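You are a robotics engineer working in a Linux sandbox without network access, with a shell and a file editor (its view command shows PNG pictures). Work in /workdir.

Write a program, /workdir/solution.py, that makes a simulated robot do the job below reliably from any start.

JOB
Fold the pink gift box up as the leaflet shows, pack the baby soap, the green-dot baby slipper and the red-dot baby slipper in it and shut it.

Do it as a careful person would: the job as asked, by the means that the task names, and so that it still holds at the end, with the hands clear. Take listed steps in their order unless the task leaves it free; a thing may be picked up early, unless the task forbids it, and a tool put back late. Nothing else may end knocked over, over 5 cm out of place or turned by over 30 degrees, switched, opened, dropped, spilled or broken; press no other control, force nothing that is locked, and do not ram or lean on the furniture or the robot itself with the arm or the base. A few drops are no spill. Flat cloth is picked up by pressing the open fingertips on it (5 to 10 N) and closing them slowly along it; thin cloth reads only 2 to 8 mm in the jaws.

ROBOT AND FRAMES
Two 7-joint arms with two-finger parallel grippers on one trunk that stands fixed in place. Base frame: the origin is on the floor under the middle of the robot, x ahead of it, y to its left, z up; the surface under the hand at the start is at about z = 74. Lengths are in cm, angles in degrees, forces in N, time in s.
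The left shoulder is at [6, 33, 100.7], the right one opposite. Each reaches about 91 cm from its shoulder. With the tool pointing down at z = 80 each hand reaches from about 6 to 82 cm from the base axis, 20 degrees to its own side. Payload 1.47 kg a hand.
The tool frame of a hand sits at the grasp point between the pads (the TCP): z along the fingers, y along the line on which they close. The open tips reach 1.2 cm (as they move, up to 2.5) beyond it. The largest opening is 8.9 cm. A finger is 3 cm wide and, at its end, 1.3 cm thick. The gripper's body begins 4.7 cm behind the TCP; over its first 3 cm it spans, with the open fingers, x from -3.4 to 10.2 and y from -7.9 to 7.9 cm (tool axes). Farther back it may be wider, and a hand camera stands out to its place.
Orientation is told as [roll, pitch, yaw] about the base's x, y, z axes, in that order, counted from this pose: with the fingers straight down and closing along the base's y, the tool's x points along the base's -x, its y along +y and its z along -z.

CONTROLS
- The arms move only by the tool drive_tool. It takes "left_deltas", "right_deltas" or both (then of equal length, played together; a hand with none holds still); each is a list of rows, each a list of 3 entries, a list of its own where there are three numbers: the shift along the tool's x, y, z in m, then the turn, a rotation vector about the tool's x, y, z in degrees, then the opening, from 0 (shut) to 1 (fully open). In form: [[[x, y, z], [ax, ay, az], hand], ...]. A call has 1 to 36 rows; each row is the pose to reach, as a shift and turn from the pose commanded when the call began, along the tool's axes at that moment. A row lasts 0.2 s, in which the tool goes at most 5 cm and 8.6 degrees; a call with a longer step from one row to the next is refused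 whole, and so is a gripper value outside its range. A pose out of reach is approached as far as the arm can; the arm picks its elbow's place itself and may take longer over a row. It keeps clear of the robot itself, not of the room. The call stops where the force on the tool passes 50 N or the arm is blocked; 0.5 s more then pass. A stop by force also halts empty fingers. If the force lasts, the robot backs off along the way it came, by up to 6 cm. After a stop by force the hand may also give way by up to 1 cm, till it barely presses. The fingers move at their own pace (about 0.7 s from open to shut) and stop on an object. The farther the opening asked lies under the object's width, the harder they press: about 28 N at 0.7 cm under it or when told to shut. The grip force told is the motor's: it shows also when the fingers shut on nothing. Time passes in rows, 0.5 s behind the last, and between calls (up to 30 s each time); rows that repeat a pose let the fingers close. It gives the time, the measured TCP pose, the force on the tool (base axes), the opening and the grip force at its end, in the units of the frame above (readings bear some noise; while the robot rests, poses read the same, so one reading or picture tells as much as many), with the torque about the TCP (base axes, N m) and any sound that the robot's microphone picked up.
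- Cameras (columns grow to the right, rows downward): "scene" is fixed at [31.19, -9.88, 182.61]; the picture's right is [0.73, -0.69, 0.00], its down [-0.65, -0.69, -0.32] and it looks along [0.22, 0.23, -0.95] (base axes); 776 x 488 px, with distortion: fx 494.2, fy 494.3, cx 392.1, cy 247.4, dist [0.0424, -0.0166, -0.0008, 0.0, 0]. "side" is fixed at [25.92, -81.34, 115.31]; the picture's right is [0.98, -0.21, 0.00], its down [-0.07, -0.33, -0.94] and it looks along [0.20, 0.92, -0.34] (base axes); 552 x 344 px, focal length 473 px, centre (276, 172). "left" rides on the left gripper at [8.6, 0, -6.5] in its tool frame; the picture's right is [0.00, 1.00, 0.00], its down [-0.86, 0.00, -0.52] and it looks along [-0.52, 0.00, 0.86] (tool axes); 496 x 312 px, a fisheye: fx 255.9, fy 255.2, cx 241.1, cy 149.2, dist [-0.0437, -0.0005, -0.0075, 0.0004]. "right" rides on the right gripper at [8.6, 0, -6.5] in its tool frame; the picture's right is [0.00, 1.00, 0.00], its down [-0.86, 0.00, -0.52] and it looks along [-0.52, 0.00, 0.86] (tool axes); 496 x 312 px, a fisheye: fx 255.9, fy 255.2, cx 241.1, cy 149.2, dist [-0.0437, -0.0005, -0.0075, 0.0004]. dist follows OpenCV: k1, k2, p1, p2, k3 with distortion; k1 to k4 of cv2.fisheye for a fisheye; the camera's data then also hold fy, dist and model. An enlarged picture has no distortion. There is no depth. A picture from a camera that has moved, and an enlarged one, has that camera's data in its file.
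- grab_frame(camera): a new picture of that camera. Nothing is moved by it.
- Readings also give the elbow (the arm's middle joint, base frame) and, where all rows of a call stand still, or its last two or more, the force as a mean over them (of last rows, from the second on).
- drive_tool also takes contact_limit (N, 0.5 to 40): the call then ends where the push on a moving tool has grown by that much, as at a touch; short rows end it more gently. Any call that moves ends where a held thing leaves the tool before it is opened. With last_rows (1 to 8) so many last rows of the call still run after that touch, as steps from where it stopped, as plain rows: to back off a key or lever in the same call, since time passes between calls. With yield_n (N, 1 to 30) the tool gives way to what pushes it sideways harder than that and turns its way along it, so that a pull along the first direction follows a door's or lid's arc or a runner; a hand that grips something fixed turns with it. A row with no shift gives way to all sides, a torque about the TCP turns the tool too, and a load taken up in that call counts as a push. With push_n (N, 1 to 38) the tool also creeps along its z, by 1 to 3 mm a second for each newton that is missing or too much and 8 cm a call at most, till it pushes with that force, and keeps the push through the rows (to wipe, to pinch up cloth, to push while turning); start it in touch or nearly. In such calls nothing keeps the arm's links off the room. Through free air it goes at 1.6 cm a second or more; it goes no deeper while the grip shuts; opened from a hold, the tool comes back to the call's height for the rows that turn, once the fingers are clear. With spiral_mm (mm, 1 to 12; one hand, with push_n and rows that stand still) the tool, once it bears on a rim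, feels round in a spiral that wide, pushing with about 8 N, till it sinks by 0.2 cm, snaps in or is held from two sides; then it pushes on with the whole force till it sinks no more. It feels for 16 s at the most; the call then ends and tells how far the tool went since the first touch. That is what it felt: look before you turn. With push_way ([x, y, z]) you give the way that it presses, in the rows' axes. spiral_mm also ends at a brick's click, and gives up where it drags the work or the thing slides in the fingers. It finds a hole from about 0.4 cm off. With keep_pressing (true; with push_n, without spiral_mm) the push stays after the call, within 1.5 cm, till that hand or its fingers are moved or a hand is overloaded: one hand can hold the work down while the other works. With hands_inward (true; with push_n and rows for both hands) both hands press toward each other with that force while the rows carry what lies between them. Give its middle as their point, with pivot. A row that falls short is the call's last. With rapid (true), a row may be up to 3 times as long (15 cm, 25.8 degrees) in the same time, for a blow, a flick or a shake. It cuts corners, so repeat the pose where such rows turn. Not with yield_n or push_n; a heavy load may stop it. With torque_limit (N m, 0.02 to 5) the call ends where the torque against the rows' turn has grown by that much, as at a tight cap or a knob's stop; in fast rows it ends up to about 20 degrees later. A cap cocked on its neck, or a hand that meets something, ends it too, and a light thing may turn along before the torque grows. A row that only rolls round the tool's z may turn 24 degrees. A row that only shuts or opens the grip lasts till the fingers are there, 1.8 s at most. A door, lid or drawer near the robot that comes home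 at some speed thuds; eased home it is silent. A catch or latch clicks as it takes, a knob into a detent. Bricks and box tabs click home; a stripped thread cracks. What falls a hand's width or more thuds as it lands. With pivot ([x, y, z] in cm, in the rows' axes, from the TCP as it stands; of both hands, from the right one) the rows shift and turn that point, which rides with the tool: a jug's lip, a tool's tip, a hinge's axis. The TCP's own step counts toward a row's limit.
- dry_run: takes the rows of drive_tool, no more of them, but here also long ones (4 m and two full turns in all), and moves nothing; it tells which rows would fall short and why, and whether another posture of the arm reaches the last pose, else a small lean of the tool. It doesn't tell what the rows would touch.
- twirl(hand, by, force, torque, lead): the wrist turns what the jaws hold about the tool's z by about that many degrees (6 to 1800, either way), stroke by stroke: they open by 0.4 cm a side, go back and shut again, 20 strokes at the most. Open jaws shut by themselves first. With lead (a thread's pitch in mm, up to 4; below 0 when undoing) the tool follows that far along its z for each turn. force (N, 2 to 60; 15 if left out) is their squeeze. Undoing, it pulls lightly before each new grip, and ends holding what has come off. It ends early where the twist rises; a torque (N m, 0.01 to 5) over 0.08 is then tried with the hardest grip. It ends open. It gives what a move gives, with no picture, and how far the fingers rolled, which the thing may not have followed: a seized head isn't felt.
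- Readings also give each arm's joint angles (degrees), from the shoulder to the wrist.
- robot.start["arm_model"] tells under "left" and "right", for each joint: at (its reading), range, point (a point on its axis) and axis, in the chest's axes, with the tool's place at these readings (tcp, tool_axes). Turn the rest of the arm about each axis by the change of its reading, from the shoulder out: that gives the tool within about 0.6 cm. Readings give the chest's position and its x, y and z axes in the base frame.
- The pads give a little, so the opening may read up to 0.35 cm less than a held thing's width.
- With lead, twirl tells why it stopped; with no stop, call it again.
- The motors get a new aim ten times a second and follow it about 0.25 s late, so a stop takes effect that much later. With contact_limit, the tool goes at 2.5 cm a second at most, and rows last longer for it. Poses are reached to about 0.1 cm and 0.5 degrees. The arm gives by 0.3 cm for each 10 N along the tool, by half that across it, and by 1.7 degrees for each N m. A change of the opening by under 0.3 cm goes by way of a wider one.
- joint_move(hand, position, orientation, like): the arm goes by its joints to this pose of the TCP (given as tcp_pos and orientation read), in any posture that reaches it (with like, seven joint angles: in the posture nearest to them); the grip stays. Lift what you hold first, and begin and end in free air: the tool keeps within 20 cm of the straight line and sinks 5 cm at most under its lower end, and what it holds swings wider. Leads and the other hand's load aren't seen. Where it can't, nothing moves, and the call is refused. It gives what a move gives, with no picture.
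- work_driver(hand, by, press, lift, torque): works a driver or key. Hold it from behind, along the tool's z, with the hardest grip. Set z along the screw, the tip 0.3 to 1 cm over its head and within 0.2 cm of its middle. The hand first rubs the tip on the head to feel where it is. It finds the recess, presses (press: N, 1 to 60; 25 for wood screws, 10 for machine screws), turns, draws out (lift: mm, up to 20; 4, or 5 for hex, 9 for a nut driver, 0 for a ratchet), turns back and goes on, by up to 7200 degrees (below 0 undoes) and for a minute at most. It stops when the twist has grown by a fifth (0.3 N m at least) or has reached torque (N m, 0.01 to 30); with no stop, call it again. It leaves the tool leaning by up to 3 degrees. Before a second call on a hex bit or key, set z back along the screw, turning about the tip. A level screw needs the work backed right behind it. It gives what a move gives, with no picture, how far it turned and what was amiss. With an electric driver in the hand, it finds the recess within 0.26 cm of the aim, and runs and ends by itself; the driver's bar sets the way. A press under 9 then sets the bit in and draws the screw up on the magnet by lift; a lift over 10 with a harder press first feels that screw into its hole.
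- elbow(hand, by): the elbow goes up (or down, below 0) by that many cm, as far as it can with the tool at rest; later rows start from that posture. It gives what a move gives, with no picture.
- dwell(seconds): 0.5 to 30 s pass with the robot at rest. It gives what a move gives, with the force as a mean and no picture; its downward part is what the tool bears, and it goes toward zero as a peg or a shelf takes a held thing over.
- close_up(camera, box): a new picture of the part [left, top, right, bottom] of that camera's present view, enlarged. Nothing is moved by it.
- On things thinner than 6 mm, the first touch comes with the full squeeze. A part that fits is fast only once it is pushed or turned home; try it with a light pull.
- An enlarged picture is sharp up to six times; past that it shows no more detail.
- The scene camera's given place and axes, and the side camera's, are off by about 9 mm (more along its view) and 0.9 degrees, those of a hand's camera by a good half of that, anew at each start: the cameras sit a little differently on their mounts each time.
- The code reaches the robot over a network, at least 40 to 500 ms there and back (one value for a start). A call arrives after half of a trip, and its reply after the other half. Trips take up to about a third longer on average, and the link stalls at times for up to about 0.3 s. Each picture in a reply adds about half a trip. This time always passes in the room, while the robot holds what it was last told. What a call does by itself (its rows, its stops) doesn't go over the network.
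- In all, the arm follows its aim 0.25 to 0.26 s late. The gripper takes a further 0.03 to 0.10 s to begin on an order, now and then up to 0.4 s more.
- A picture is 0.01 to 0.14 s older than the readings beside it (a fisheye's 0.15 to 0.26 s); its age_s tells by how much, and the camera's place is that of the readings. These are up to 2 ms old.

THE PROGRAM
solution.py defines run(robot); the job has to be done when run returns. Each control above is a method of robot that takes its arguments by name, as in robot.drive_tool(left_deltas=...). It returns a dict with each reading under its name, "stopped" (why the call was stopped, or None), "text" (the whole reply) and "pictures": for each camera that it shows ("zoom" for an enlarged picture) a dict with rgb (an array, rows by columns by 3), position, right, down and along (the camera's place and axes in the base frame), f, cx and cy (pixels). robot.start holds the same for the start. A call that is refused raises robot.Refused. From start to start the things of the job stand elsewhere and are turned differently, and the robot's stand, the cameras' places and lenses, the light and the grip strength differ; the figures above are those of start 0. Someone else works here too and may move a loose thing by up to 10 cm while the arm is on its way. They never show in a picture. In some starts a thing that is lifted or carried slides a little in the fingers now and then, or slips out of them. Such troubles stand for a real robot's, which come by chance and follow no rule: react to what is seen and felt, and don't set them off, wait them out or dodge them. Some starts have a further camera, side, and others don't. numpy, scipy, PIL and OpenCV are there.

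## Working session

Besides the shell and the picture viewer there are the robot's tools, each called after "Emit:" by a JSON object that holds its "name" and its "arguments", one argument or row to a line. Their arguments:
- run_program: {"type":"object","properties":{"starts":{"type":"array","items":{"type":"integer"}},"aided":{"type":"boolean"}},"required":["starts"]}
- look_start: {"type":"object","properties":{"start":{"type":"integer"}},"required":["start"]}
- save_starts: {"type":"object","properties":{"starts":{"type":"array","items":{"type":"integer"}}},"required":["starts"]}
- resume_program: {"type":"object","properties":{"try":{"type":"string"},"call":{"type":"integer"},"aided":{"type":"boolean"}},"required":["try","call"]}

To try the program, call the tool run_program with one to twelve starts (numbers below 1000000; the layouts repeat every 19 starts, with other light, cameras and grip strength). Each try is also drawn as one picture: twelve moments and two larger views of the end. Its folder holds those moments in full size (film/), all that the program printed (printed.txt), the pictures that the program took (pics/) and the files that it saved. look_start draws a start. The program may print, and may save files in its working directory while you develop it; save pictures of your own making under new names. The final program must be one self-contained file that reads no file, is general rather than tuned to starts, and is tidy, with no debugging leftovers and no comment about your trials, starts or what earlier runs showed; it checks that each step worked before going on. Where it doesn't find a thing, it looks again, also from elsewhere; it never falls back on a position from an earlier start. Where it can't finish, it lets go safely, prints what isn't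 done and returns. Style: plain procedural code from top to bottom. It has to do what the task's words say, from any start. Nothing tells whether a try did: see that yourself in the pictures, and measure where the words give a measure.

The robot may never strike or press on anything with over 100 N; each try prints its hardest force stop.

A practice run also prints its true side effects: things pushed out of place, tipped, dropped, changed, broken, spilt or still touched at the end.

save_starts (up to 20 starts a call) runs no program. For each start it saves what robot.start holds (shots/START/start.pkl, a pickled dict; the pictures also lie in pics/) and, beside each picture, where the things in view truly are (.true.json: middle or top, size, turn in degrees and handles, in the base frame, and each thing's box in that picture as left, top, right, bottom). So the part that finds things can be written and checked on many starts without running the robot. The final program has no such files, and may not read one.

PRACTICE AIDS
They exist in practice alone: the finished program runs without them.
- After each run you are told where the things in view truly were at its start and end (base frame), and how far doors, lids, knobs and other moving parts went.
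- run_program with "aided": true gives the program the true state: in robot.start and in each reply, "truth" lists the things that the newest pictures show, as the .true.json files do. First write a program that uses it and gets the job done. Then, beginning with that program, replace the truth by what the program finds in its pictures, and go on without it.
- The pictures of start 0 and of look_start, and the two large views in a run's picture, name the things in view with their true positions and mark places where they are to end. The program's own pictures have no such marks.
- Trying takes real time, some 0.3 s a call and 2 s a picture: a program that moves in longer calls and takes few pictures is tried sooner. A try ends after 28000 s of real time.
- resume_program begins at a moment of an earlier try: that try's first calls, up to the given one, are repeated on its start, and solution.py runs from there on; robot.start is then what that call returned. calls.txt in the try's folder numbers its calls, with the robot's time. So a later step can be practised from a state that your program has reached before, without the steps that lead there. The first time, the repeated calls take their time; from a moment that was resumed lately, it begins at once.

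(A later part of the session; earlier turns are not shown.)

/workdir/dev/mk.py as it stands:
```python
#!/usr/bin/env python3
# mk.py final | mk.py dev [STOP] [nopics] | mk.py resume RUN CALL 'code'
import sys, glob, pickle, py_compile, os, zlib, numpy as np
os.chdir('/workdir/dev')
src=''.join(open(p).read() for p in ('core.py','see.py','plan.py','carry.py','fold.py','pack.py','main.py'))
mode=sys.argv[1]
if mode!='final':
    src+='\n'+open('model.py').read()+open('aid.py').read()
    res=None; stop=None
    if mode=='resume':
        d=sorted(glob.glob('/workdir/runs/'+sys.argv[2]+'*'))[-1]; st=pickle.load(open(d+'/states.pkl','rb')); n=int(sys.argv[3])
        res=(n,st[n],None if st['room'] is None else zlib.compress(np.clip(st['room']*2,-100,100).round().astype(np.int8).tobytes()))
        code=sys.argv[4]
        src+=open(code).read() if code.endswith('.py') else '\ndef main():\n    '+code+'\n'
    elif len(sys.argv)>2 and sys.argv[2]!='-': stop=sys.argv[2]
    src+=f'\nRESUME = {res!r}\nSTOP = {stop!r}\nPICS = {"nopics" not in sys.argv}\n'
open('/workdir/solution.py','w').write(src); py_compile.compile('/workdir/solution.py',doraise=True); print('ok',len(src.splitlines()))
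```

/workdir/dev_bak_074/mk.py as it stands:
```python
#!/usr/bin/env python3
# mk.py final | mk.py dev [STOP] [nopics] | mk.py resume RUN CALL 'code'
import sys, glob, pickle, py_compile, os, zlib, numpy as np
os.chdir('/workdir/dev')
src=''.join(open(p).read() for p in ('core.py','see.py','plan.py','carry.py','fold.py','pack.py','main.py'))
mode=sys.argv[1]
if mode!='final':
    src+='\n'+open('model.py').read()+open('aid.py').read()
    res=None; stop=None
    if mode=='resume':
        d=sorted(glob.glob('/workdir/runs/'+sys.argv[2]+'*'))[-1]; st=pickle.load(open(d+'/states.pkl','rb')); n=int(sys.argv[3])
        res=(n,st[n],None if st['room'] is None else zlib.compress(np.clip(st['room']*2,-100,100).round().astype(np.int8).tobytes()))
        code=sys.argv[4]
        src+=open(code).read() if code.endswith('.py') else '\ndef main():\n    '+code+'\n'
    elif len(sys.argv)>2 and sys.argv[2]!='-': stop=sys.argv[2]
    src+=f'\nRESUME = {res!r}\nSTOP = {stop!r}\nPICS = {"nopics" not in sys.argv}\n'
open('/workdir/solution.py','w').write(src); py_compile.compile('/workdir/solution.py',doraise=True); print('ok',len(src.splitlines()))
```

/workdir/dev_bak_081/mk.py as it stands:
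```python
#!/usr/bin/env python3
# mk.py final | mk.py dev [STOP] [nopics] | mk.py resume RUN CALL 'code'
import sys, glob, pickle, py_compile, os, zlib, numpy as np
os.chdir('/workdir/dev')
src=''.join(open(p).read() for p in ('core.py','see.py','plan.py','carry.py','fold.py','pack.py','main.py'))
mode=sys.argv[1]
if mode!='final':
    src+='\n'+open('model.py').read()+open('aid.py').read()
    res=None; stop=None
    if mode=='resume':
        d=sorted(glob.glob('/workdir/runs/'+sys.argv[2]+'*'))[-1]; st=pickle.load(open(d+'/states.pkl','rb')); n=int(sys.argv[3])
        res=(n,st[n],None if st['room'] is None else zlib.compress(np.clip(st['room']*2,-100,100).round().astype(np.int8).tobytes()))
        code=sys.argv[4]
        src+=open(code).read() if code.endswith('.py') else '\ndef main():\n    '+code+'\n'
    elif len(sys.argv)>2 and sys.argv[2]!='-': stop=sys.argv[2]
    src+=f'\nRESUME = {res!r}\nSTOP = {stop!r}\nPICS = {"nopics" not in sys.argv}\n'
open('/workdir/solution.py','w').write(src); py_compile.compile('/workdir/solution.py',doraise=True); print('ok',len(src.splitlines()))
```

```bash
cd /workdir/dev; cat see.py plan.py
```

```text
View = namedtuple("View", "hand tint clear position axes focal centre dist")
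CELL = 0.5
CLOSE_SPANS = (30, 20, 12, 8, 6)
GRID = np.stack(np.meshgrid(np.arange(0, 100, CELL), np.arange(-65, 70, CELL), indexing="ij"), -1)

# Log ratios red/green and blue/green, less those of the table, and how far off they may be.
COLOURS = {"table": (0, 0, 0.16, 0.12), "pink": (0.47, -0.08, 0.42, 0.42), "cream": (0.16, -0.21, 0.26, 0.26),
           "soap": (-0.06, -0.105, 0.22, 0.11), "red": (0.95, -0.21, 0.55, 0.55)}


def ring(corners, z=0.0):
    """Points along a closed outline, about half a centimetre apart."""
    corners = np.array(corners, float)
    edges = [np.linspace(a, b, 2 + int(np.linalg.norm(b - a) / 0.5))[:-1] for a, b in zip(corners, np.roll(corners, -1, 0))]
    points = np.concatenate(edges)
    return np.c_[points, np.full(len(points), z)]


def both_halves(half):
    return list(half) + [(-x, y) for x, y in half[::-1]]


BLANK = [ring(both_halves([(10.5, -12.24), (13.6, -11.8), (16, -10.4), (16, -6.6), (16.92, -6.28), (17.2, -5.85), (23.5, -5.55), (23.5, 5.55), (17.2, 5.85),
                           (16.92, 6.28), (16, 6.6), (16, 10.4), (13.6, 11.8), (10.5, 12.3), (12, 13.4), (13.1, 14.5), (14.1, 16), (14.9, 17.5), (14.9, 21.7),
                           (9.7, 23.5), (9.25, 24.2), (9.25, 27.6), (8.6, 29.0), (7.1, 29.66)]), CARD)]
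BOX = [ring(both_halves([(10.97, -6.3), (10.97, 6.3)]), z) for z in (0.1, 2, 4, RIM + 0.2)]
SOLE = both_halves([(1.0, -5.35), (1.8, -4.7), (2.35, -3.7), (2.5, -2.5), (2.42, -1), (2.25, 1), (2.15, 3.5), (1.8, 4.6), (1.0, 5.4)])
SLIPPER = [ring(SOLE, 0.4), ring(SOLE, 1.4), ring(both_halves([(1.2, -4), (1.8, -2.5), (1.8, 0.8)]), 2.4), ring(both_halves([(0.7, -1.5), (0.8, 0.8)]), 3.1)]
DOT = [ring([vec(*cs(angle)) + (0, 2.65) for angle in range(0, 360, 45)])]
BAR = [ring(both_halves([(2.5, -3.9), (2.5, 3.9)]), z) for z in (0.1, 1.2, 2.4)]
Item = namedtuple("Item", "name faces colour dot spot")
ITEMS = (Item("baby soap", BAR, "soap", None, (0, 0.3, 0.1)),
         Item("green-dot baby slipper", SLIPPER, "cream", "green", (-5.6, 0.5, 1.65)),
         Item("red-dot baby slipper", SLIPPER, "cream", "red", (5.6, 0.5, 1.65)))


def placed(points, place):
    """Points of a thing in the base frame. Its place is x, y, its heading and, if it is lifted, its height above the table."""
    return points @ turn(UP, place[2]).T + (place[0], place[1], S.table + sum(place[3:]))


def project(view, points, mount=None):
    """Where points in the base frame show in a fisheye picture."""
    mount = S.mount[view.hand] if mount is None else mount
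    local = ((points - view.position) @ view.axes - mount[:3]) @ Rotation.from_rotvec(mount[3:], degrees=True).as_matrix()
    radius = np.hypot(local[..., 0], local[..., 1]) + 1e-9
    angle = np.arctan2(radius, local[..., 2])
    bent = angle * np.polyval([*view.dist[::-1], 1], np.minimum(angle, 1.3) ** 2)
    return local[..., :2] * (bent / radius)[..., None] * view.focal + view.centre


def sample(image, pixels):
    pixels = np.asarray(pixels, np.float32).reshape(len(pixels), -1, 2)
    return cv2.remap(image.astype(np.float32), pixels, None, cv2.INTER_LINEAR)


def shadow(shape, outlines):
    """The pixels that lie within any of some outlines."""
    mask = np.zeros(shape[:2], np.uint8)
    for outline in outlines:
        cv2.fillPoly(mask, [np.round(outline * 16).astype(np.int32)], 1, shift=4)
    return mask


def view_of(hand, picture):
    """A hand camera's picture as colours relative to the table's, with the fingers and the dark corners masked."""
    logs = np.log(cv2.GaussianBlur(picture["rgb"].astype(np.float32), (0, 0), 0.8) + 4)
    tint = np.dstack([logs[..., 0] - logs[..., 1], logs[..., 2] - logs[..., 1], logs[..., 1]])
    if hand not in S.tint:
        smooth = cv2.blur(tint, (5, 5))[tint[..., 2] > 3.6]
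        blueness = smooth[:, 1] - smooth[:, 0]
        S.tint[hand] = np.median(smooth[blueness > np.percentile(blueness, 93) - 0.12], axis=0)
    view = View(hand, tint - S.tint[hand], None, vec(*picture["position"]), np.array([picture[key] for key in ("right", "down", "along")]).T,
                vec(picture["f"], picture["fy"]), vec(picture["cx"], picture["cy"]) - 0.5, vec(*picture["dist"]))
    p, R, width = measured(hand)
    finger = np.array([(x, width / 2 + y, z) for x in (-1.8, 1.8) for y, z in
                       ((-0.2, reach(width) + 0.25), (1.5, reach(width) + 0.25), (-0.2, -2), (4.2, -3), (-0.9, -5), (5, -5))])
    hulls = [cv2.convexHull(project(view, finger * (1, side, 1) @ R.T + p).astype(np.float32))[:, 0] for side in (-1, 1)]
    rows, columns = np.indices(tint.shape[:2])
    clear = (shadow(tint.shape, hulls) == 0) & (rows < 0.93 * len(tint)) & (np.hypot(columns - view.centre[0], rows - view.centre[1]) < 0.97 * view.focal[0])
    return view._replace(clear=clear)


def look(hand):
    wait(0.5)
    return view_of(hand, note(S.robot.grab_frame(camera=hand))["pictures"][hand])


def likeness(view, colour):
    """For each pixel, from 0 to 1, how much it has a colour."""
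    red, blue, light = view.tint.transpose(2, 0, 1)
    if colour == "shade":
        return np.clip(-light, 0, 1)
    if colour == "green":
        return np.clip(np.minimum(0.16 - red, -0.32 - 2 * blue) / 0.3, 0, 1) * (light > -1.3)
    return np.clip(1 - np.linalg.norm((view.tint[..., :2] - COLOURS[colour][:2]) / COLOURS[colour][2:], axis=-1), 0, 1) * (light > -1.3)


def edges_seen(view, image, faces, place, span):
    """Points on a thing's silhouette, with the normal there and the place across it at which its colour ends."""
    outlines = [project(view, placed(face, place)) for face in faces]
    normals = []
    for outline in outlines:
        along = np.roll(outline, -1, 0) - np.roll(outline, 1, 0)
        sense = np.sign(cv2.contourArea(outline.astype(np.float32), True))
        normals.append(sense * along[:, ::-1] * (1, -1) / (np.linalg.norm(along, axis=1, keepdims=True) + 1e-9))
    points, pixels, normals = np.concatenate(faces), np.concatenate(outlines), np.concatenate(normals)
    steps = np.arange(-span - 3, span + 3.1, 0.5)
    lines = pixels[:, None] + steps[:, None] * normals[:, None]
    outside = sample(shadow(image.shape, outlines), lines)[:, (steps > 1.2) & (steps < 4.2)].max(1) < 0.3
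    keep = outside & (sample(view.clear, lines).min(1) > 0.99)
    if not keep.any():
        return np.zeros((0, 3)), np.zeros((0, 2)), np.zeros(0), 0
    profile = np.clip(2 * sample(image, lines[keep]) - 0.5, 0, 1)
    windows = np.lib.stride_tricks.sliding_window_view(profile, 13, axis=1)
    drop = windows[..., :6].mean(-1) - windows[..., 7:].mean(-1)
    best = (drop - 0.1 * np.abs(steps[6:-6]) / span).argmax(1)
    found = drop[np.arange(len(best)), best] > 0.45
    across = (pixels * normals).sum(1)[keep] + steps[6:-6][best]
    return points[keep][found], normals[keep][found], across[found], keep.sum()


def fit(views, faces, colour, place, spans=(12, 8, 6, 3, 3), calibrate=False):
    """Move a thing till its silhouette lies on the edges in the pictures. Gives its place and the share of edge that matches."""
    images, n = [likeness(view, colour) for view in views], len(place)
    values = np.r_[place, S.mount["left"], S.mount["right"]] if calibrate else vec(*place)
    for span in spans:
        edges = [edges_seen(view, image, faces, values[:n], span) for view, image in zip(views, images)]
        if sum(len(edge[0]) for edge in edges) < 12:
            if span > spans[-1]:
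                continue
            return tuple(place), 0.0

        def misses(values):
            mounts = dict(zip(HANDS, values[n:].reshape(-1, 6)))
            return np.concatenate([(project(view, placed(points, values[:n]), mounts.get(view.hand)) * normals).sum(1) - across
                                   for view, (points, normals, across, _) in zip(views, edges)])

        values = least_squares(lambda values: np.r_[misses(values), values[n:], 0.05 * (values[:n] - place)], values, loss="cauchy", f_scale=span / 4).x
        S.mount.update(zip(HANDS, values[n:].reshape(-1, 6)))
    return tuple(values[:n]), (np.abs(misses(values)) < 0.7 * spans[-1]).sum() / sum(edge[3] for edge in edges)


def chart(views, height):
    """Maps of the table's area at a height: how much each cell has each colour, by the cameras that see it most steeply."""
    points = np.dstack([GRID, np.full(GRID.shape[:2], S.table + height)])
    maps, total = dict.fromkeys([*COLOURS, "green", "shade"], 0.0), 1e-3
    for view in views:
        pixels, ray = project(view, points), view.position - points
        weight = (sample(view.clear, pixels) > 0.99) * (ray[..., 2] / np.linalg.norm(ray, axis=-1)) ** 8
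        total = total + weight
        for colour in maps:
            maps[colour] = maps[colour] + weight * np.clip(2 * sample(likeness(view, colour), pixels) - 0.5, 0, 1)
    return {colour: (values / total).astype(np.float32) for colour, values in maps.items()}


def stamp(faces, heading, margin=0.0, size=81):
    """The cells that a thing covers, round its own origin."""
    outlines = [(face @ turn(UP, heading).T)[:, 1::-1] / CELL + size // 2 for face in faces]
    return grown(shadow((size, size), outlines), margin)


def grown(mask, margin):
    return cv2.distanceTransform((mask == 0).astype(np.uint8), cv2.DIST_L2, 5) * CELL <= margin


def cover(image, cells):
    """For each place on the map, the mean of a map over a stamp that is set down there."""
    return cv2.filter2D(image.astype(np.float32), -1, cells.astype(np.float32) / cells.sum(), borderType=cv2.BORDER_CONSTANT)


def best_place(score, headings):
    """The place with the highest score, and that score, from a function that gives a map for each heading."""
    found = []
    for heading in headings:
        values = score(heading)
        found.append((values.max(), (*GRID[np.unravel_index(values.argmax(), values.shape)], heading)))
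    return max(found)[::-1]


def search_blank(views):
    pink = chart(views, CARD)["pink"]

    def score(heading):
        body = stamp(BLANK, heading, 0, 141)
        return cover(pink, body) - cover(pink, grown(body, 3) & ~body)

    return best_place(score, range(-180, 180, 5))[0]


def search_box(views):
    """The best match for the folded box, with bare table in front of it and at its sides."""
    maps, apron = chart(views, RIM / 2), [ring(both_halves([(17, -11), (17, 3)]))]
    return best_place(lambda heading: cover(maps["pink"], stamp(BOX, heading)) * cover(maps["table"], stamp(apron, heading) & ~stamp(BOX, heading, 1.5)),
                      S.box[2] + np.arange(-45, 46, 5))[0]


def away_from(place):
    return np.linalg.norm(GRID - place[:2], axis=-1)


def item_scores(maps, item, heading):
    """For each place, the match with an item's colour and shape, with its dot in the heel and with table, card or shade around it."""
    ground = np.minimum(maps["table"] + maps["pink"] + maps["shade"], 1)
    body, dot = stamp(item.faces, heading), stamp(DOT, heading)
    match = cover(maps[item.colour], body & ~dot) * cover(ground, stamp(item.faces, heading, 2) & ~stamp(item.faces, heading, 0.8)) ** 2
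    return match * np.minimum(4 * cover(maps[item.dot], dot), 1) if item.dot else match


def find_item(views, item):
    """Note where an item lies, if the pictures show it clearly."""
    scores = partial(item_scores, chart(views, 1.2 if item.dot else 2.0), item)
    place, match = fit(views, item.faces, item.colour, best_place(scores, range(-180, 180, 10))[0])
    found = np.max(scores(place[2]) * (away_from(place) < 1.6)) * match ** 3 > 0.08
    if found:
        S.places[item.name] = place
    return found


def colour_share(view, faces, colour, place):
    """How much of a thing's silhouette has its colour."""
    inside = shadow(view.clear.shape, [project(view, placed(face, place)) for face in faces]) & view.clear
    return (likeness(view, colour)[inside > 0] > 0.35).sum() / max(inside.sum(), 200)


def bare_table(views):
    """The cells in which some picture shows the table itself."""
    points = np.dstack([GRID, np.full(GRID.shape[:2], S.table)])
    seen = [sample(cv2.blur(likeness(view, "table"), (3, 3)) * view.clear, project(view, points)) > 0.5 for view in views]
    return np.any(seen, axis=0)


LOOKOUTS = ((55, 23, 48, 20), (48, 14, 44, 90), (42, 18, 42, 165))
HAND_ROOM = [ring([(-24, -14), (24, -14), (29, -8), (29, 2), (26, 8), (25, 22), (18, 22), (14, 17), (-14, 17), (-24, 14), (-26, 8), (-29, 2), (-29, -8)])]
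FINGER_ROOM = [ring(both_halves([(5.2, -2), (5.2, 2)]))]
ANCHORS = [vec(x, y, CARD) for x, y in both_halves([(6, -9), (13, -8.8), (7, -2), (14, 0), (20.7, -2.5), (20.7, 2.5), (12.8, 9), (12, 19), (6, 15), (6, 21), (5.5, 26.7)])]
ARM_ROOM, WRIST_ROOM = 48.5, 14.5
PRISE_SPOT = vec(6, -12.95, 0)


def overviews(clearance):
    """Pictures of the table from above, again and again from one more pair of places."""
    views = []
    for hand in HANDS:
        rise(hand, clearance, OPEN)
    for x, y, height, bearing in LOOKOUTS * 2:
        for side in (1, -1):
            R = axes(side * bearing, 25, side * bearing + 180)
            swing_to(hand_of(side), Pose(vec(x, -side * y, S.table + height) - R @ vec(8.6, 0, -6.5), R, OPEN))
        views = views[-4:] + [look(hand) for hand in HANDS]
        yield views


def survey(first=False):
    """Find the blank and the items. The first survey also calibrates the cameras and maps the table."""
    for views in overviews(12):
        if first and len(views) < 2 * len(LOOKOUTS):
            continue
        S.box, match = fit(views, BLANK, "pink", search_blank(views), calibrate=first)
        if match > 0.75 and all(find_item(views, item) for item in ITEMS):
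            return map_table(views) if first else None
    raise Trouble("the blank, the soap and the two slippers were not all found")


def footprint(faces, place):
    return shadow(GRID.shape, [(placed(face, place)[:, 1::-1] - GRID[0, 0, ::-1]) / CELL for face in faces]) > 0


def item_cells(items):
    return np.any([footprint(item.faces, S.places[item.name]) for item in items], axis=0)


def gaps(taken):
    """For each cell, how far it is from the cells that are taken; among them it is below zero."""
    outside, inside = (cv2.distanceTransform(mask.astype(np.uint8), cv2.DIST_L2, 5) for mask in (~taken, taken))
    return (outside - inside) * CELL


def map_table(views):
    """Note the table's front edge, the wall at its left and how far each cell is from the things that are to stay where they are."""
    bare = grown(gaps(~bare_table(views)) > 1, 1)
    S.edge = CELL * np.percentile(bare.argmax(0)[bare.any(0)], 25)
    free = bare | grown(footprint(BLANK, S.box), 0.5) | grown(item_cells(ITEMS), 1.5) | (GRID[..., 0] < S.edge + 1)
    S.room = gaps(~grown(free, 1.5) | (GRID[..., 0] < 14)) - 1.5
    S.wall = np.median(np.where(bare, GRID[..., 1], 0).max(1)[np.abs(GRID[:, 0, 0] - S.edge - 20) < 15])


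def least_gap(distances, faces, heading):
    """For each place on the map, the least of a map of distances under a thing that is set down there."""
    return cv2.erode(distances, stamp(faces, heading, 0, 181).astype(np.uint8))


def cheapest(cost):
    return GRID[np.unravel_index(cost.argmin(), cost.shape)]


def crowding(faces, heading):
    """The cost of each place for a thing: high near what has to stay, lower near the items, which can be moved."""
    return 3 * np.maximum(3 - least_gap(S.room, faces, heading), 0) + np.clip(2.5 - least_gap(gaps(item_cells(ITEMS)), faces, heading), 0, 2.5)


def plan_station():
    """The place where the box is folded and packed, with room for the hands and the arms."""
    x, y = GRID.transpose(2, 0, 1)
    cost = crowding(HAND_ROOM, -90) + 4 * np.maximum(y + ARM_ROOM - S.wall, 0) + 0.3 * away_from((47, S.wall - ARM_ROOM - 1))
    return (*cheapest(cost + 100 * ((x < S.edge + 7.5) | (x < 45)) + 20 * np.maximum(x - 47.5, 0)), -90)


def overhang():
    """How far the finger that lifts the blank's front edge would be beyond the table's edge."""
    return S.edge - placed(PRISE_SPOT, S.box)[0]


def plan_outset(station):
    """The place where the flat blank lies for its first fold. The finger that lifts its front edge must not catch on the table's edge."""
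    x = GRID[..., 0]
    cost = crowding(BLANK, -90) + 0.3 * away_from((42, station[1]))
    return (*cheapest(cost + 100 * ((x < max(S.edge + 8.5, 35)) | (np.abs(x + PRISE_SPOT[1] + 0.6 - S.edge) < 2.6))), -90)


def plan_way(goal):
    """Places for the blank, in short steps from where it lies to a goal, that keep it clear of things and on the table."""
    swing = wrapped(goal[2] - S.box[2])
    headings = S.box[2] + swing * np.r_[np.zeros(8), np.linspace(0, 1, 2 + int(abs(swing) / 5)), np.ones(8)]
    costs = {heading: crowding(BLANK, heading) + 0.15 * np.maximum(S.edge - least_gap(GRID[..., 0], BLANK, heading), 0) for heading in set(headings)}
    totals = [100 * away_from(S.box)]
    for heading, point in zip(headings, np.linspace(S.box[:2], goal[:2], len(headings))):
        totals.append(cv2.erode(totals[-1], np.ones((5, 5), np.uint8)) + costs[heading] + 0.04 * away_from(point))
    way = [(*goal[:2], headings[-1])]
    for heading, total in zip(headings[::-1], totals[:0:-1]):
        way.append((*cheapest(total + 1e4 * (away_from(way[-1]) > 1.5)), heading))
    return np.array([S.box] + way[::-1])


def plan_stroke(way):
    """Two spots far apart on the blank for the left and the right hand, and the part of a way that they can cover.

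    The fingers have to stay over the table and within reach, and on the card even though it lags behind them.
    """
    outlines = [placed(BLANK[0], way[round(0.83 * i)])[:, :2].astype(np.float32) for i in range(len(way))]
    tracks = [np.array([placed(anchor, place)[:2] for place in way]) for anchor in ANCHORS]
    on_card = [np.array([cv2.pointPolygonTest(outline, tuple(point), True) > 0.5 for outline, point in zip(outlines, track)]) for track in tracks]

    def merit(pair):
        left, right = (tracks[i] for i in pair)
        good = (left[:, 1] - right[:, 1] > 22) & (np.abs(way[:, 2] - way[0, 2]) < 100) & on_card[pair[0]] & on_card[pair[1]]
        for hand, track in zip(HANDS, (left, right)):
            stretch = np.linalg.norm(track - SHOULDERS[hand], axis=1)
            good &= (track[:, 0] > S.edge + 2.5) & (stretch > 28) & (stretch < 69)
        return np.argmin(np.r_[good, False]), np.min(left[:, 1] - right[:, 1])

    pair = max((pair for pair in permutations(range(len(ANCHORS)), 2) if np.linalg.norm(ANCHORS[pair[0]] - ANCHORS[pair[1]]) > 25), key=merit)
    return way[:max(merit(pair)[0], 6)], [ANCHORS[i] for i in pair]


def plan_parking(item, hand, needed):
    """A place on the table for an item, outside the cells that are needed, where the hand can set it down and take it up again."""
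    others = gaps(item_cells([other for other in ITEMS if other is not item]))
    spare = np.minimum(gaps(needed), GRID[..., 0] - S.edge).astype(np.float32)
    stretch = away_from(SHOULDERS[hand])
    cost = 0.04 * away_from(S.places[item.name]) + 2 * np.maximum(stretch - 65, 0) + np.maximum(28 - stretch, 0) + 0.5 * np.maximum(GRID[..., 1] + WRIST_ROOM - S.wall, 0)

    def score(heading):
        fixed, loose = (least_gap(distances, item.faces + FINGER_ROOM, heading) for distances in (S.room, others))
        return -(cost + 3 * np.maximum(2.4 - least_gap(spare, item.faces, heading), 0) + 3 * np.maximum(1.5 - np.minimum(fixed, loose - 1.5), 0)
                 + 0.4 * np.maximum(7 - fixed, 0))

    return best_place(score, range(0, 180, 30))[0]
```

```bash
cd /workdir/dev; python3 mk.py dev -; rm -rf /workdir/dev_bak_088; cp -r /workdir/dev /workdir/dev_bak_088; df -h /workdir | tail -1
```

```text
ok 1457
/dev/vda        252G  3.5G   78G   5% /
```

Emit:
{"name": "run_program", "arguments": {
  "starts": [171,173,177,180,185,186,188,153,136,182,189,179],
  "aided": true
}}

```text
start 171: the program ran to its end; ended at 892 s after 417 calls; force stops 0; side effects: none; picture: runs/088_start171/film.png
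truly, at the start (base frame, cm): pink gift box middle [57.2, 3.2, 74.1], turned -174.0 degrees; baby soap middle [55.0, 37.5, 75.2], turned 138.0 degrees; pink gift box inside top [57.2, 2.8, 74.3], turned -174.0 degrees; green-dot baby slipper middle [41.8, 34.4, 75.6], turned 129.0 degrees; red-dot baby slipper middle [39.9, -26.6, 75.6], turned -101.0 degrees; pink gift box right back ear middle [44.9, -7.1, 74.1], turned to 0.0 degrees (shut 90.0, open 0.0); pink gift box right lid wing middle [47.1, -16.3, 74.1], turned to 0.0 degrees (shut 90.0, open 0.0); pink gift box right outer wall middle [43.4, 1.8, 74.1], turned to 0.0 degrees (shut 90.0, open 0.0); pink gift box right wall top middle [40.0, 1.5, 74.1], turned to 0.0 degrees (shut 90.0, open 0.0); pink gift box back wall middle [58.1, -6.0, 74.1], turned to -0.0 degrees (shut 90.0, open 0.0); pink gift box right inner wall middle [36.7, 1.2, 74.1], turned to 0.0 degrees (shut 90.0, open 0.0); pink gift box lid middle [59.0, -15.0, 74.1], turned to -0.0 degrees (shut 90.0, open 0.0); pink gift box tuck flap middle [59.8, -23.6, 74.1], turned to -0.0 degrees (shut 90.0, open 0.0); pink gift box right front ear middle [43.1, 10.9, 74.1], turned to -0.0 degrees (shut 90.0, open 0.0); pink gift box front wall middle [56.3, 12.3, 74.1], turned to 0.0 degrees (shut 90.0, open 0.0); pink gift box left lid wing middle [70.9, -13.9, 74.1], turned to 0.0 degrees (shut 90.0, open 0.0)
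truly, at the end (base frame, cm): pink gift box middle [48.2, 5.6, 74.1], turned -86.0 degrees; baby soap middle [48.0, 5.8, 75.5], turned 4.0 degrees; pink gift box inside top [48.6, 5.6, 74.3], turned -86.0 degrees; green-dot baby slipper middle [48.2, 11.1, 75.9], turned -87.0 degrees; red-dot baby slipper middle [48.9, 0.3, 75.9], turned 93.0 degrees; pink gift box left wall top middle [47.5, 16.1, 80.3], turned to 89.9 degrees (shut 90.0, open 0.0); pink gift box right wall top middle [48.9, -4.9, 80.2], turned to 93.8 degrees (shut 90.0, open 0.0); pink gift box left outer wall middle [47.5, 16.4, 77.2], turned to 89.5 degrees (shut 90.0, open 0.0); pink gift box left front ear middle [44.1, 15.9, 77.1], turned to 89.5 degrees (shut 90.0, open 0.0); pink gift box left lid wing middle [47.6, 15.3, 77.8], turned to 89.0 degrees (shut 90.0, open 0.0); pink gift box left inner wall middle [47.6, 15.7, 77.3], turned to 89.4 degrees (shut 90.0, open 0.0); pink gift box right front ear middle [45.5, -5.1, 77.1], turned to 89.5 degrees (shut 90.0, open 0.0); pink gift box right outer wall middle [48.9, -5.2, 77.2], turned to 89.6 degrees (shut 90.0, open 0.0); pink gift box right lid wing middle [48.8, -4.1, 77.8], turned to 89.0 degrees (shut 90.0, open 0.0); pink gift box left back ear middle [50.9, 16.3, 77.0], turned to 89.6 degrees (shut 90.0, open 0.0); pink gift box right inner wall middle [48.9, -4.5, 77.2], turned to 85.5 degrees (shut 90.0, open 0.0)
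truly, parts that move: pink gift box right back ear turns from 90 (shut) to 0 (open) degrees: 0 at the start, -25.9 to 140.3 on the way, 89.6 at the end; pink gift box right lid wing turns from 90 (shut) to 0 (open) degrees: 0 at the start, -0.2 to 141.4 on the way, 89 at the end; pink gift box right outer wall turns from 90 (shut) to 0 (open) degrees: 0 at the start, -0.6 to 90.4 on the way, 89.6 at the end; pink gift box right wall top turns from 90 (shut) to 0 (open) degrees: 0 at the start, 0 to 99 on the way, 93.8 at the end; pink gift box back wall turns from 90 (shut) to 0 (open) degrees: -0 at the start, -0 to 147 on the way, 91.3 at the end; pink gift box right inner wall turns from 90 (shut) to 0 (open) degrees: 0 at the start, 0 to 107 on the way, 85.5 at the end; pink gift box lid turns from 90 (shut) to 0 (open) degrees: -0 at the start, -2.6 to 91 on the way, 90.9 at the end; pink gift box tuck flap turns from 90 (shut) to 0 (open) degrees: -0 at the start, -0 to 114 on the way, 88.6 at the end
The box is folded, packed and shut.

start 173: the program ran to its end; ended at 807 s after 378 calls; force stops 0; side effects: none; picture: runs/088_start173/film.png
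truly, at the start (base frame, cm): pink gift box middle [53.6, 5.8, 74.1], turned -99.0 degrees; baby soap middle [64.2, 40.0, 75.2], turned -30.0 degrees; pink gift box inside top [54.0, 5.7, 74.3], turned -99.0 degrees; green-dot baby slipper middle [51.3, 41.8, 75.6], turned -12.0 degrees; red-dot baby slipper middle [59.0, -25.1, 75.6], turned -81.0 degrees; pink gift box left inner wall middle [56.9, 26.1, 74.1], turned to 0.0 degrees (shut 90.0, open 0.0); pink gift box left front ear middle [46.8, 20.3, 74.1], turned to -0.0 degrees (shut 90.0, open 0.0); pink gift box left wall top middle [56.4, 22.8, 74.1], turned to 0.0 degrees (shut 90.0, open 0.0); pink gift box left outer wall middle [55.8, 19.5, 74.1], turned to 0.0 degrees (shut 90.0, open 0.0); pink gift box right front ear middle [42.5, -5.8, 74.1], turned to -0.0 degrees (shut 90.0, open 0.0); pink gift box right wall top middle [50.8, -11.3, 74.1], turned to 0.0 degrees (shut 90.0, open 0.0); pink gift box right inner wall middle [50.2, -14.6, 74.1], turned to 0.0 degrees (shut 90.0, open 0.0); pink gift box right outer wall middle [51.3, -8.0, 74.1], turned to 0.0 degrees (shut 90.0, open 0.0); pink gift box left back ear middle [64.7, 17.4, 74.1], turned to 0.0 degrees (shut 90.0, open 0.0); pink gift box front wall middle [44.5, 7.2, 74.1], turned to 0.0 degrees (shut 90.0, open 0.0); pink gift box right back ear middle [60.4, -8.8, 74.1], turned to 0.0 degrees (shut 90.0, open 0.0)
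truly, at the end (base frame, cm): pink gift box middle [48.5, 6.0, 74.1], turned -85.0 degrees; baby soap middle [48.6, 6.2, 75.5], turned -175.0 degrees; pink gift box inside top [48.8, 6.0, 74.3], turned -85.0 degrees; green-dot baby slipper middle [48.3, 11.6, 75.9], turned -88.0 degrees; red-dot baby slipper middle [49.3, 0.1, 75.9], turned 94.0 degrees; pink gift box left wall top middle [47.6, 16.5, 80.2], turned to 93.3 degrees (shut 90.0, open 0.0); pink gift box right wall top middle [49.3, -4.5, 80.3], turned to 88.6 degrees (shut 90.0, open 0.0); pink gift box left outer wall middle [47.5, 16.8, 77.2], turned to 89.6 degrees (shut 90.0, open 0.0); pink gift box left front ear middle [44.1, 16.2, 77.1], turned to 89.5 degrees (shut 90.0, open 0.0); pink gift box left lid wing middle [47.6, 15.7, 77.8], turned to 89.0 degrees (shut 90.0, open 0.0); pink gift box left inner wall middle [47.6, 16.1, 77.2], turned to 86.0 degrees (shut 90.0, open 0.0); pink gift box right front ear middle [45.9, -4.8, 77.1], turned to 89.5 degrees (shut 90.0, open 0.0); pink gift box right outer wall middle [49.4, -4.8, 77.2], turned to 89.5 degrees (shut 90.0, open 0.0); pink gift box left back ear middle [50.9, 16.8, 77.0], turned to 89.6 degrees (shut 90.0, open 0.0); pink gift box right lid wing middle [49.3, -3.7, 77.8], turned to 89.0 degrees (shut 90.0, open 0.0); pink gift box right inner wall middle [49.3, -4.1, 77.3], turned to 90.8 degrees (shut 90.0, open 0.0)
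truly, parts that move: pink gift box left inner wall turns from 90 (shut) to 0 (open) degrees: 0 at the start, 0 to 108.7 on the way, 86 at the end; pink gift box left front ear turns from 90 (shut) to 0 (open) degrees: -0 at the start, -17.8 to 140.2 on the way, 89.5 at the end; pink gift box left wall top turns from 90 (shut) to 0 (open) degrees: 0 at the start, -0.2 to 98.2 on the way, 93.3 at the end; pink gift box left outer wall turns from 90 (shut) to 0 (open) degrees: 0 at the start, 0 to 90.4 on the way, 89.6 at the end; pink gift box right front ear turns from 90 (shut) to 0 (open) degrees: -0 at the start, -17.8 to 144.9 on the way, 89.5 at the end; pink gift box right wall top turns from 90 (shut) to 0 (open) degrees: 0 at the start, -1.4 to 99 on the way, 88.6 at the end; pink gift box right inner wall turns from 90 (shut) to 0 (open) degrees: 0 at the start, -1.4 to 108.4 on the way, 90.8 at the end; pink gift box right outer wall turns from 90 (shut) to 0 (open) degrees: 0 at the start, -1.2 to 90.4 on the way, 89.5 at the end
The box is folded, packed and shut.

start 177: the program ran to its end; ended at 867 s after 419 calls; force stops 0; side effects: none; picture: runs/088_start177/film.png
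truly, at the start (base frame, cm): pink gift box middle [51.0, 5.0, 74.1], turned -124.0 degrees; baby soap middle [59.6, 33.8, 75.2], turned 117.0 degrees; pink gift box inside top [51.3, 4.8, 74.3], turned -124.0 degrees; green-dot baby slipper middle [39.3, 40.3, 75.6], turned 168.0 degrees; red-dot baby slipper middle [46.7, -21.4, 75.6], turned -81.0 degrees; pink gift box right back ear middle [51.1, -11.0, 74.1], turned to 0.0 degrees (shut 90.0, open 0.0); pink gift box right outer wall middle [43.2, -6.5, 74.1], turned to 0.0 degrees (shut 90.0, open 0.0); pink gift box right wall top middle [41.3, -9.3, 74.1], turned to 0.0 degrees (shut 90.0, open 0.0); pink gift box right lid wing middle [59.6, -15.1, 74.1], turned to 0.0 degrees (shut 90.0, open 0.0); pink gift box back wall middle [58.6, -0.1, 74.1], turned to -0.0 degrees (shut 90.0, open 0.0); pink gift box right inner wall middle [39.5, -12.1, 74.1], turned to 0.0 degrees (shut 90.0, open 0.0); pink gift box left front ear middle [50.8, 21.1, 74.1], turned to -0.0 degrees (shut 90.0, open 0.0); pink gift box lid middle [66.1, -5.1, 74.1], turned to -0.0 degrees (shut 90.0, open 0.0); pink gift box right front ear middle [36.1, -0.9, 74.1], turned to -0.0 degrees (shut 90.0, open 0.0); pink gift box front wall middle [43.3, 10.1, 74.1], turned to 0.0 degrees (shut 90.0, open 0.0); pink gift box left wall top middle [60.6, 19.4, 74.1], turned to 0.0 degrees (shut 90.0, open 0.0)
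truly, at the end (base frame, cm): pink gift box middle [48.3, 11.0, 74.1], turned -88.0 degrees; baby soap middle [48.3, 10.6, 75.5], turned -178.0 degrees; pink gift box inside top [48.7, 11.0, 74.3], turned -88.0 degrees; green-dot baby slipper middle [48.4, 16.6, 75.9], turned 92.0 degrees; red-dot baby slipper middle [48.8, 5.4, 75.9], turned 92.0 degrees; pink gift box left wall top middle [47.9, 21.5, 80.2], turned to 92.1 degrees (shut 90.0, open 0.0); pink gift box right wall top middle [48.7, 0.4, 80.2], turned to 91.6 degrees (shut 90.0, open 0.0); pink gift box left outer wall middle [47.9, 21.8, 77.2], turned to 89.6 degrees (shut 90.0, open 0.0); pink gift box left front ear middle [44.4, 21.3, 77.1], turned to 89.5 degrees (shut 90.0, open 0.0); pink gift box left lid wing middle [47.9, 20.7, 77.8], turned to 89.0 degrees (shut 90.0, open 0.0); pink gift box left inner wall middle [47.9, 21.1, 77.2], turned to 87.2 degrees (shut 90.0, open 0.0); pink gift box right outer wall middle [48.7, 0.1, 77.2], turned to 89.6 degrees (shut 90.0, open 0.0); pink gift box right front ear middle [45.3, 0.3, 77.1], turned to 89.5 degrees (shut 90.0, open 0.0); pink gift box left back ear middle [51.2, 21.6, 77.0], turned to 89.6 degrees (shut 90.0, open 0.0); pink gift box right lid wing middle [48.7, 1.2, 77.8], turned to 89.0 degrees (shut 90.0, open 0.0); pink gift box right inner wall middle [48.7, 0.8, 77.2], turned to 87.7 degrees (shut 90.0, open 0.0)
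truly, parts that move: pink gift box right back ear turns from 90 (shut) to 0 (open) degrees: 0 at the start, -26.3 to 140.9 on the way, 89.6 at the end; pink gift box right outer wall turns from 90 (shut) to 0 (open) degrees: 0 at the start, 0 to 90.4 on the way, 89.6 at the end; pink gift box right wall top turns from 90 (shut) to 0 (open) degrees: 0 at the start, 0 to 98.9 on the way, 91.6 at the end; pink gift box right lid wing turns from 90 (shut) to 0 (open) degrees: 0 at the start, -0.1 to 142.2 on the way, 89 at the end; pink gift box back wall turns from 90 (shut) to 0 (open) degrees: -0 at the start, -0 to 147.2 on the way, 91.3 at the end; pink gift box right inner wall turns from 90 (shut) to 0 (open) degrees: 0 at the start, 0 to 109 on the way, 87.7 at the end; pink gift box left front ear turns from 90 (shut) to 0 (open) degrees: -0 at the start, -18.1 to 142.8 on the way, 89.5 at the end; pink gift box lid turns from 90 (shut) to 0 (open) degrees: -0 at the start, -1.4 to 91 on the way, 90.9 at the end
The box is folded, packed and shut.

start 180: the program ran to its end; ended at 787 s after 380 calls; force stops 0; side effects: none; picture: runs/088_start180/film.png
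truly, at the start (base frame, cm): pink gift box middle [49.2, -2.0, 74.1], turned -102.0 degrees; baby soap middle [65.6, 28.2, 75.2], turned 22.0 degrees; pink gift box inside top [49.6, -2.1, 74.3], turned -102.0 degrees; green-dot baby slipper middle [44.9, 38.7, 75.6], turned 13.0 degrees; red-dot baby slipper middle [36.9, -28.9, 75.6], turned 81.0 degrees; pink gift box right wall top middle [45.7, -18.9, 74.1], turned to 0.0 degrees (shut 90.0, open 0.0); pink gift box right outer wall middle [46.4, -15.6, 74.1], turned to 0.0 degrees (shut 90.0, open 0.0); pink gift box right inner wall middle [45.0, -22.2, 74.1], turned to 0.0 degrees (shut 90.0, open 0.0); pink gift box right back ear middle [55.4, -16.8, 74.1], turned to 0.0 degrees (shut 90.0, open 0.0); pink gift box right front ear middle [37.6, -13.1, 74.1], turned to -0.0 degrees (shut 90.0, open 0.0); pink gift box back wall middle [58.2, -3.8, 74.1], turned to -0.0 degrees (shut 90.0, open 0.0); pink gift box right lid wing middle [64.8, -17.4, 74.1], turned to 0.0 degrees (shut 90.0, open 0.0); pink gift box front wall middle [40.2, -0.1, 74.1], turned to 0.0 degrees (shut 90.0, open 0.0); pink gift box left front ear middle [43.0, 12.8, 74.1], turned to -0.0 degrees (shut 90.0, open 0.0); small left-foot black cat slipper middle [43.8, -41.1, 77.0], turned 94.0 degrees; pink gift box left inner wall middle [53.4, 18.2, 74.1], turned to 0.0 degrees (shut 90.0, open 0.0)
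truly, at the end (base frame, cm): pink gift box middle [48.5, 4.4, 74.1], turned -87.0 degrees; baby soap middle [48.4, 4.4, 75.5], turned -177.0 degrees; pink gift box inside top [48.9, 4.4, 74.3], turned -87.0 degrees; green-dot baby slipper middle [48.5, 10.1, 75.9], turned -87.0 degrees; red-dot baby slipper middle [49.1, -1.0, 75.9], turned -87.0 degrees; pink gift box left wall top middle [47.9, 14.9, 80.3], turned to 89.4 degrees (shut 90.0, open 0.0); pink gift box right wall top middle [49.1, -6.1, 80.2], turned to 90.6 degrees (shut 90.0, open 0.0); pink gift box left outer wall middle [47.9, 15.2, 77.2], turned to 89.5 degrees (shut 90.0, open 0.0); pink gift box left front ear middle [44.4, 14.7, 77.1], turned to 89.5 degrees (shut 90.0, open 0.0); pink gift box left lid wing middle [47.9, 14.1, 77.8], turned to 89.0 degrees (shut 90.0, open 0.0); pink gift box left inner wall middle [47.9, 14.5, 77.3], turned to 89.9 degrees (shut 90.0, open 0.0); pink gift box right front ear middle [45.6, -6.3, 77.1], turned to 89.5 degrees (shut 90.0, open 0.0); pink gift box right outer wall middle [49.1, -6.4, 77.2], turned to 89.6 degrees (shut 90.0, open 0.0); pink gift box left back ear middle [51.2, 15.1, 77.0], turned to 89.6 degrees (shut 90.0, open 0.0); pink gift box right lid wing middle [49.0, -5.3, 77.8], turned to 89.0 degrees (shut 90.0, open 0.0); pink gift box right inner wall middle [49.0, -5.7, 77.2], turned to 88.7 degrees (shut 90.0, open 0.0)
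truly, parts that move: pink gift box right wall top turns from 90 (shut) to 0 (open) degrees: 0 at the start, -1.6 to 98.8 on the way, 90.6 at the end; pink gift box right outer wall turns from 90 (shut) to 0 (open) degrees: 0 at the start, -1.6 to 90.4 on the way, 89.6 at the end; pink gift box right inner wall turns from 90 (shut) to 0 (open) degrees: 0 at the start, -1.4 to 108.6 on the way, 88.7 at the end; pink gift box right back ear turns from 90 (shut) to 0 (open) degrees: 0 at the start, -26.2 to 141.8 on the way, 89.6 at the end; pink gift box right front ear turns from 90 (shut) to 0 (open) degrees: -0 at the start, -17.7 to 143.6 on the way, 89.5 at the end; pink gift box back wall turns from 90 (shut) to 0 (open) degrees: -0 at the start, -0 to 147.1 on the way, 91.3 at the end; pink gift box right lid wing turns from 90 (shut) to 0 (open) degrees: 0 at the start, -0.2 to 143 on the way, 89 at the end; pink gift box front wall turns from 90 (shut) to 0 (open) degrees: 0 at the start, -3.8 to 144.2 on the way, 89.1 at the end
The box is folded, packed and shut.

start 185: the program ran to its end; ended at 940 s after 383 calls; force stops 0; side effects: none; picture: runs/088_start185/film.png
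truly, at the start (base frame, cm): pink gift box middle [39.4, -2.3, 74.1], turned -71.0 degrees; baby soap middle [56.5, 31.5, 75.2], turned 170.0 degrees; pink gift box inside top [39.8, -2.1, 74.3], turned -71.0 degrees; green-dot baby slipper middle [44.3, 35.3, 75.6], turned 72.0 degrees; red-dot baby slipper middle [39.9, -29.5, 75.6], turned -112.0 degrees; pink gift box left back ear middle [43.6, 13.2, 74.1], turned to 0.0 degrees (shut 90.0, open 0.0); pink gift box left inner wall middle [32.6, 17.2, 74.1], turned to 0.0 degrees (shut 90.0, open 0.0); pink gift box left wall top middle [33.7, 14.0, 74.1], turned to 0.0 degrees (shut 90.0, open 0.0); pink gift box left outer wall middle [34.8, 10.8, 74.1], turned to 0.0 degrees (shut 90.0, open 0.0); pink gift box left lid wing middle [52.8, 15.1, 74.1], turned to 0.0 degrees (shut 90.0, open 0.0); pink gift box front wall middle [30.8, -5.3, 74.1], turned to 0.0 degrees (shut 90.0, open 0.0); pink gift box right outer wall middle [44.0, -15.4, 74.1], turned to 0.0 degrees (shut 90.0, open 0.0); pink gift box right front ear middle [35.2, -17.8, 74.1], turned to -0.0 degrees (shut 90.0, open 0.0); pink gift box right wall top middle [45.1, -18.6, 74.1], turned to 0.0 degrees (shut 90.0, open 0.0); pink gift box left front ear middle [26.5, 7.2, 74.1], turned to -0.0 degrees (shut 90.0, open 0.0); pink gift box back wall middle [48.1, 0.8, 74.1], turned to -0.0 degrees (shut 90.0, open 0.0)
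truly, at the end (base frame, cm): pink gift box middle [47.0, 1.1, 74.1], turned -87.0 degrees; baby soap middle [46.8, 1.4, 75.5], turned 3.0 degrees; pink gift box inside top [47.4, 1.2, 74.3], turned -87.0 degrees; green-dot baby slipper middle [47.1, 6.7, 75.9], turned -89.0 degrees; red-dot baby slipper middle [47.6, -4.9, 75.9], turned 93.0 degrees; pink gift box left wall top middle [46.5, 11.7, 80.3], turned to 89.0 degrees (shut 90.0, open 0.0); pink gift box right wall top middle [47.5, -9.4, 80.2], turned to 94.9 degrees (shut 90.0, open 0.0); pink gift box left outer wall middle [46.5, 12.0, 77.2], turned to 89.5 degrees (shut 90.0, open 0.0); pink gift box left lid wing middle [46.5, 10.9, 77.8], turned to 89.0 degrees (shut 90.0, open 0.0); pink gift box left front ear middle [43.0, 11.5, 77.1], turned to 89.5 degrees (shut 90.0, open 0.0); pink gift box left inner wall middle [46.5, 11.3, 77.3], turned to 90.4 degrees (shut 90.0, open 0.0); pink gift box left back ear middle [49.8, 11.8, 77.0], turned to 89.6 degrees (shut 90.0, open 0.0); pink gift box right outer wall middle [47.5, -9.7, 77.2], turned to 89.6 degrees (shut 90.0, open 0.0); pink gift box right front ear middle [44.0, -9.5, 77.1], turned to 89.5 degrees (shut 90.0, open 0.0); pink gift box right lid wing middle [47.4, -8.6, 77.8], turned to 87.9 degrees (shut 90.0, open 0.0); pink gift box right inner wall middle [47.5, -9.0, 77.2], turned to 85.4 degrees (shut 90.0, open 0.0)
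truly, parts that move: pink gift box left back ear turns from 90 (shut) to 0 (open) degrees: 0 at the start, -25.5 to 140.8 on the way, 89.6 at the end; pink gift box left inner wall turns from 90 (shut) to 0 (open) degrees: 0 at the start, 0 to 108.3 on the way, 90.4 at the end; pink gift box left wall top turns from 90 (shut) to 0 (open) degrees: 0 at the start, -0.2 to 96.8 on the way, 89 at the end; pink gift box left outer wall turns from 90 (shut) to 0 (open) degrees: 0 at the start, -0.6 to 90.4 on the way, 89.5 at the end; pink gift box left lid wing turns from 90 (shut) to 0 (open) degrees: 0 at the start, -0.6 to 145.3 on the way, 89 at the end; pink gift box front wall turns from 90 (shut) to 0 (open) degrees: 0 at the start, -3.6 to 143.6 on the way, 89.1 at the end; pink gift box right outer wall turns from 90 (shut) to 0 (open) degrees: 0 at the start, -0.3 to 90.4 on the way, 89.6 at the end; pink gift box right front ear turns from 90 (shut) to 0 (open) degrees: -0 at the start, -16.3 to 141 on the way, 89.5 at the end
The box is folded, packed and shut.

start 186: the program ran to its end; ended at 906 s after 412 calls; force stops 0; side effects: none; picture: runs/088_start186/film.png
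truly, at the start (base frame, cm): pink gift box middle [52.7, -1.9, 74.1], turned -142.0 degrees; baby soap middle [62.8, 23.4, 75.2], turned 124.0 degrees; pink gift box inside top [53.0, -2.3, 74.3], turned -142.0 degrees; green-dot baby slipper middle [46.1, 31.7, 75.6], turned 139.0 degrees; red-dot baby slipper middle [42.0, -31.0, 75.6], turned -82.0 degrees; pink gift box right back ear middle [47.8, -17.2, 74.1], turned to 0.0 degrees (shut 90.0, open 0.0); pink gift box right wall top middle [39.1, -12.5, 74.1], turned to 0.0 degrees (shut 90.0, open 0.0); pink gift box right inner wall middle [36.4, -14.6, 74.1], turned to 0.0 degrees (shut 90.0, open 0.0); pink gift box right outer wall middle [41.7, -10.4, 74.1], turned to 0.0 degrees (shut 90.0, open 0.0); pink gift box right lid wing middle [54.5, -23.8, 74.1], turned to 0.0 degrees (shut 90.0, open 0.0); pink gift box right front ear middle [36.7, -2.9, 74.1], turned to -0.0 degrees (shut 90.0, open 0.0); pink gift box back wall middle [58.4, -9.2, 74.1], turned to -0.0 degrees (shut 90.0, open 0.0); pink gift box lid middle [63.9, -16.4, 74.1], turned to -0.0 degrees (shut 90.0, open 0.0); pink gift box front wall middle [47.1, 5.3, 74.1], turned to 0.0 degrees (shut 90.0, open 0.0); pink gift box left front ear middle [57.7, 13.3, 74.1], turned to -0.0 degrees (shut 90.0, open 0.0); small left-foot black cat slipper middle [43.8, -46.1, 77.0], turned 94.0 degrees
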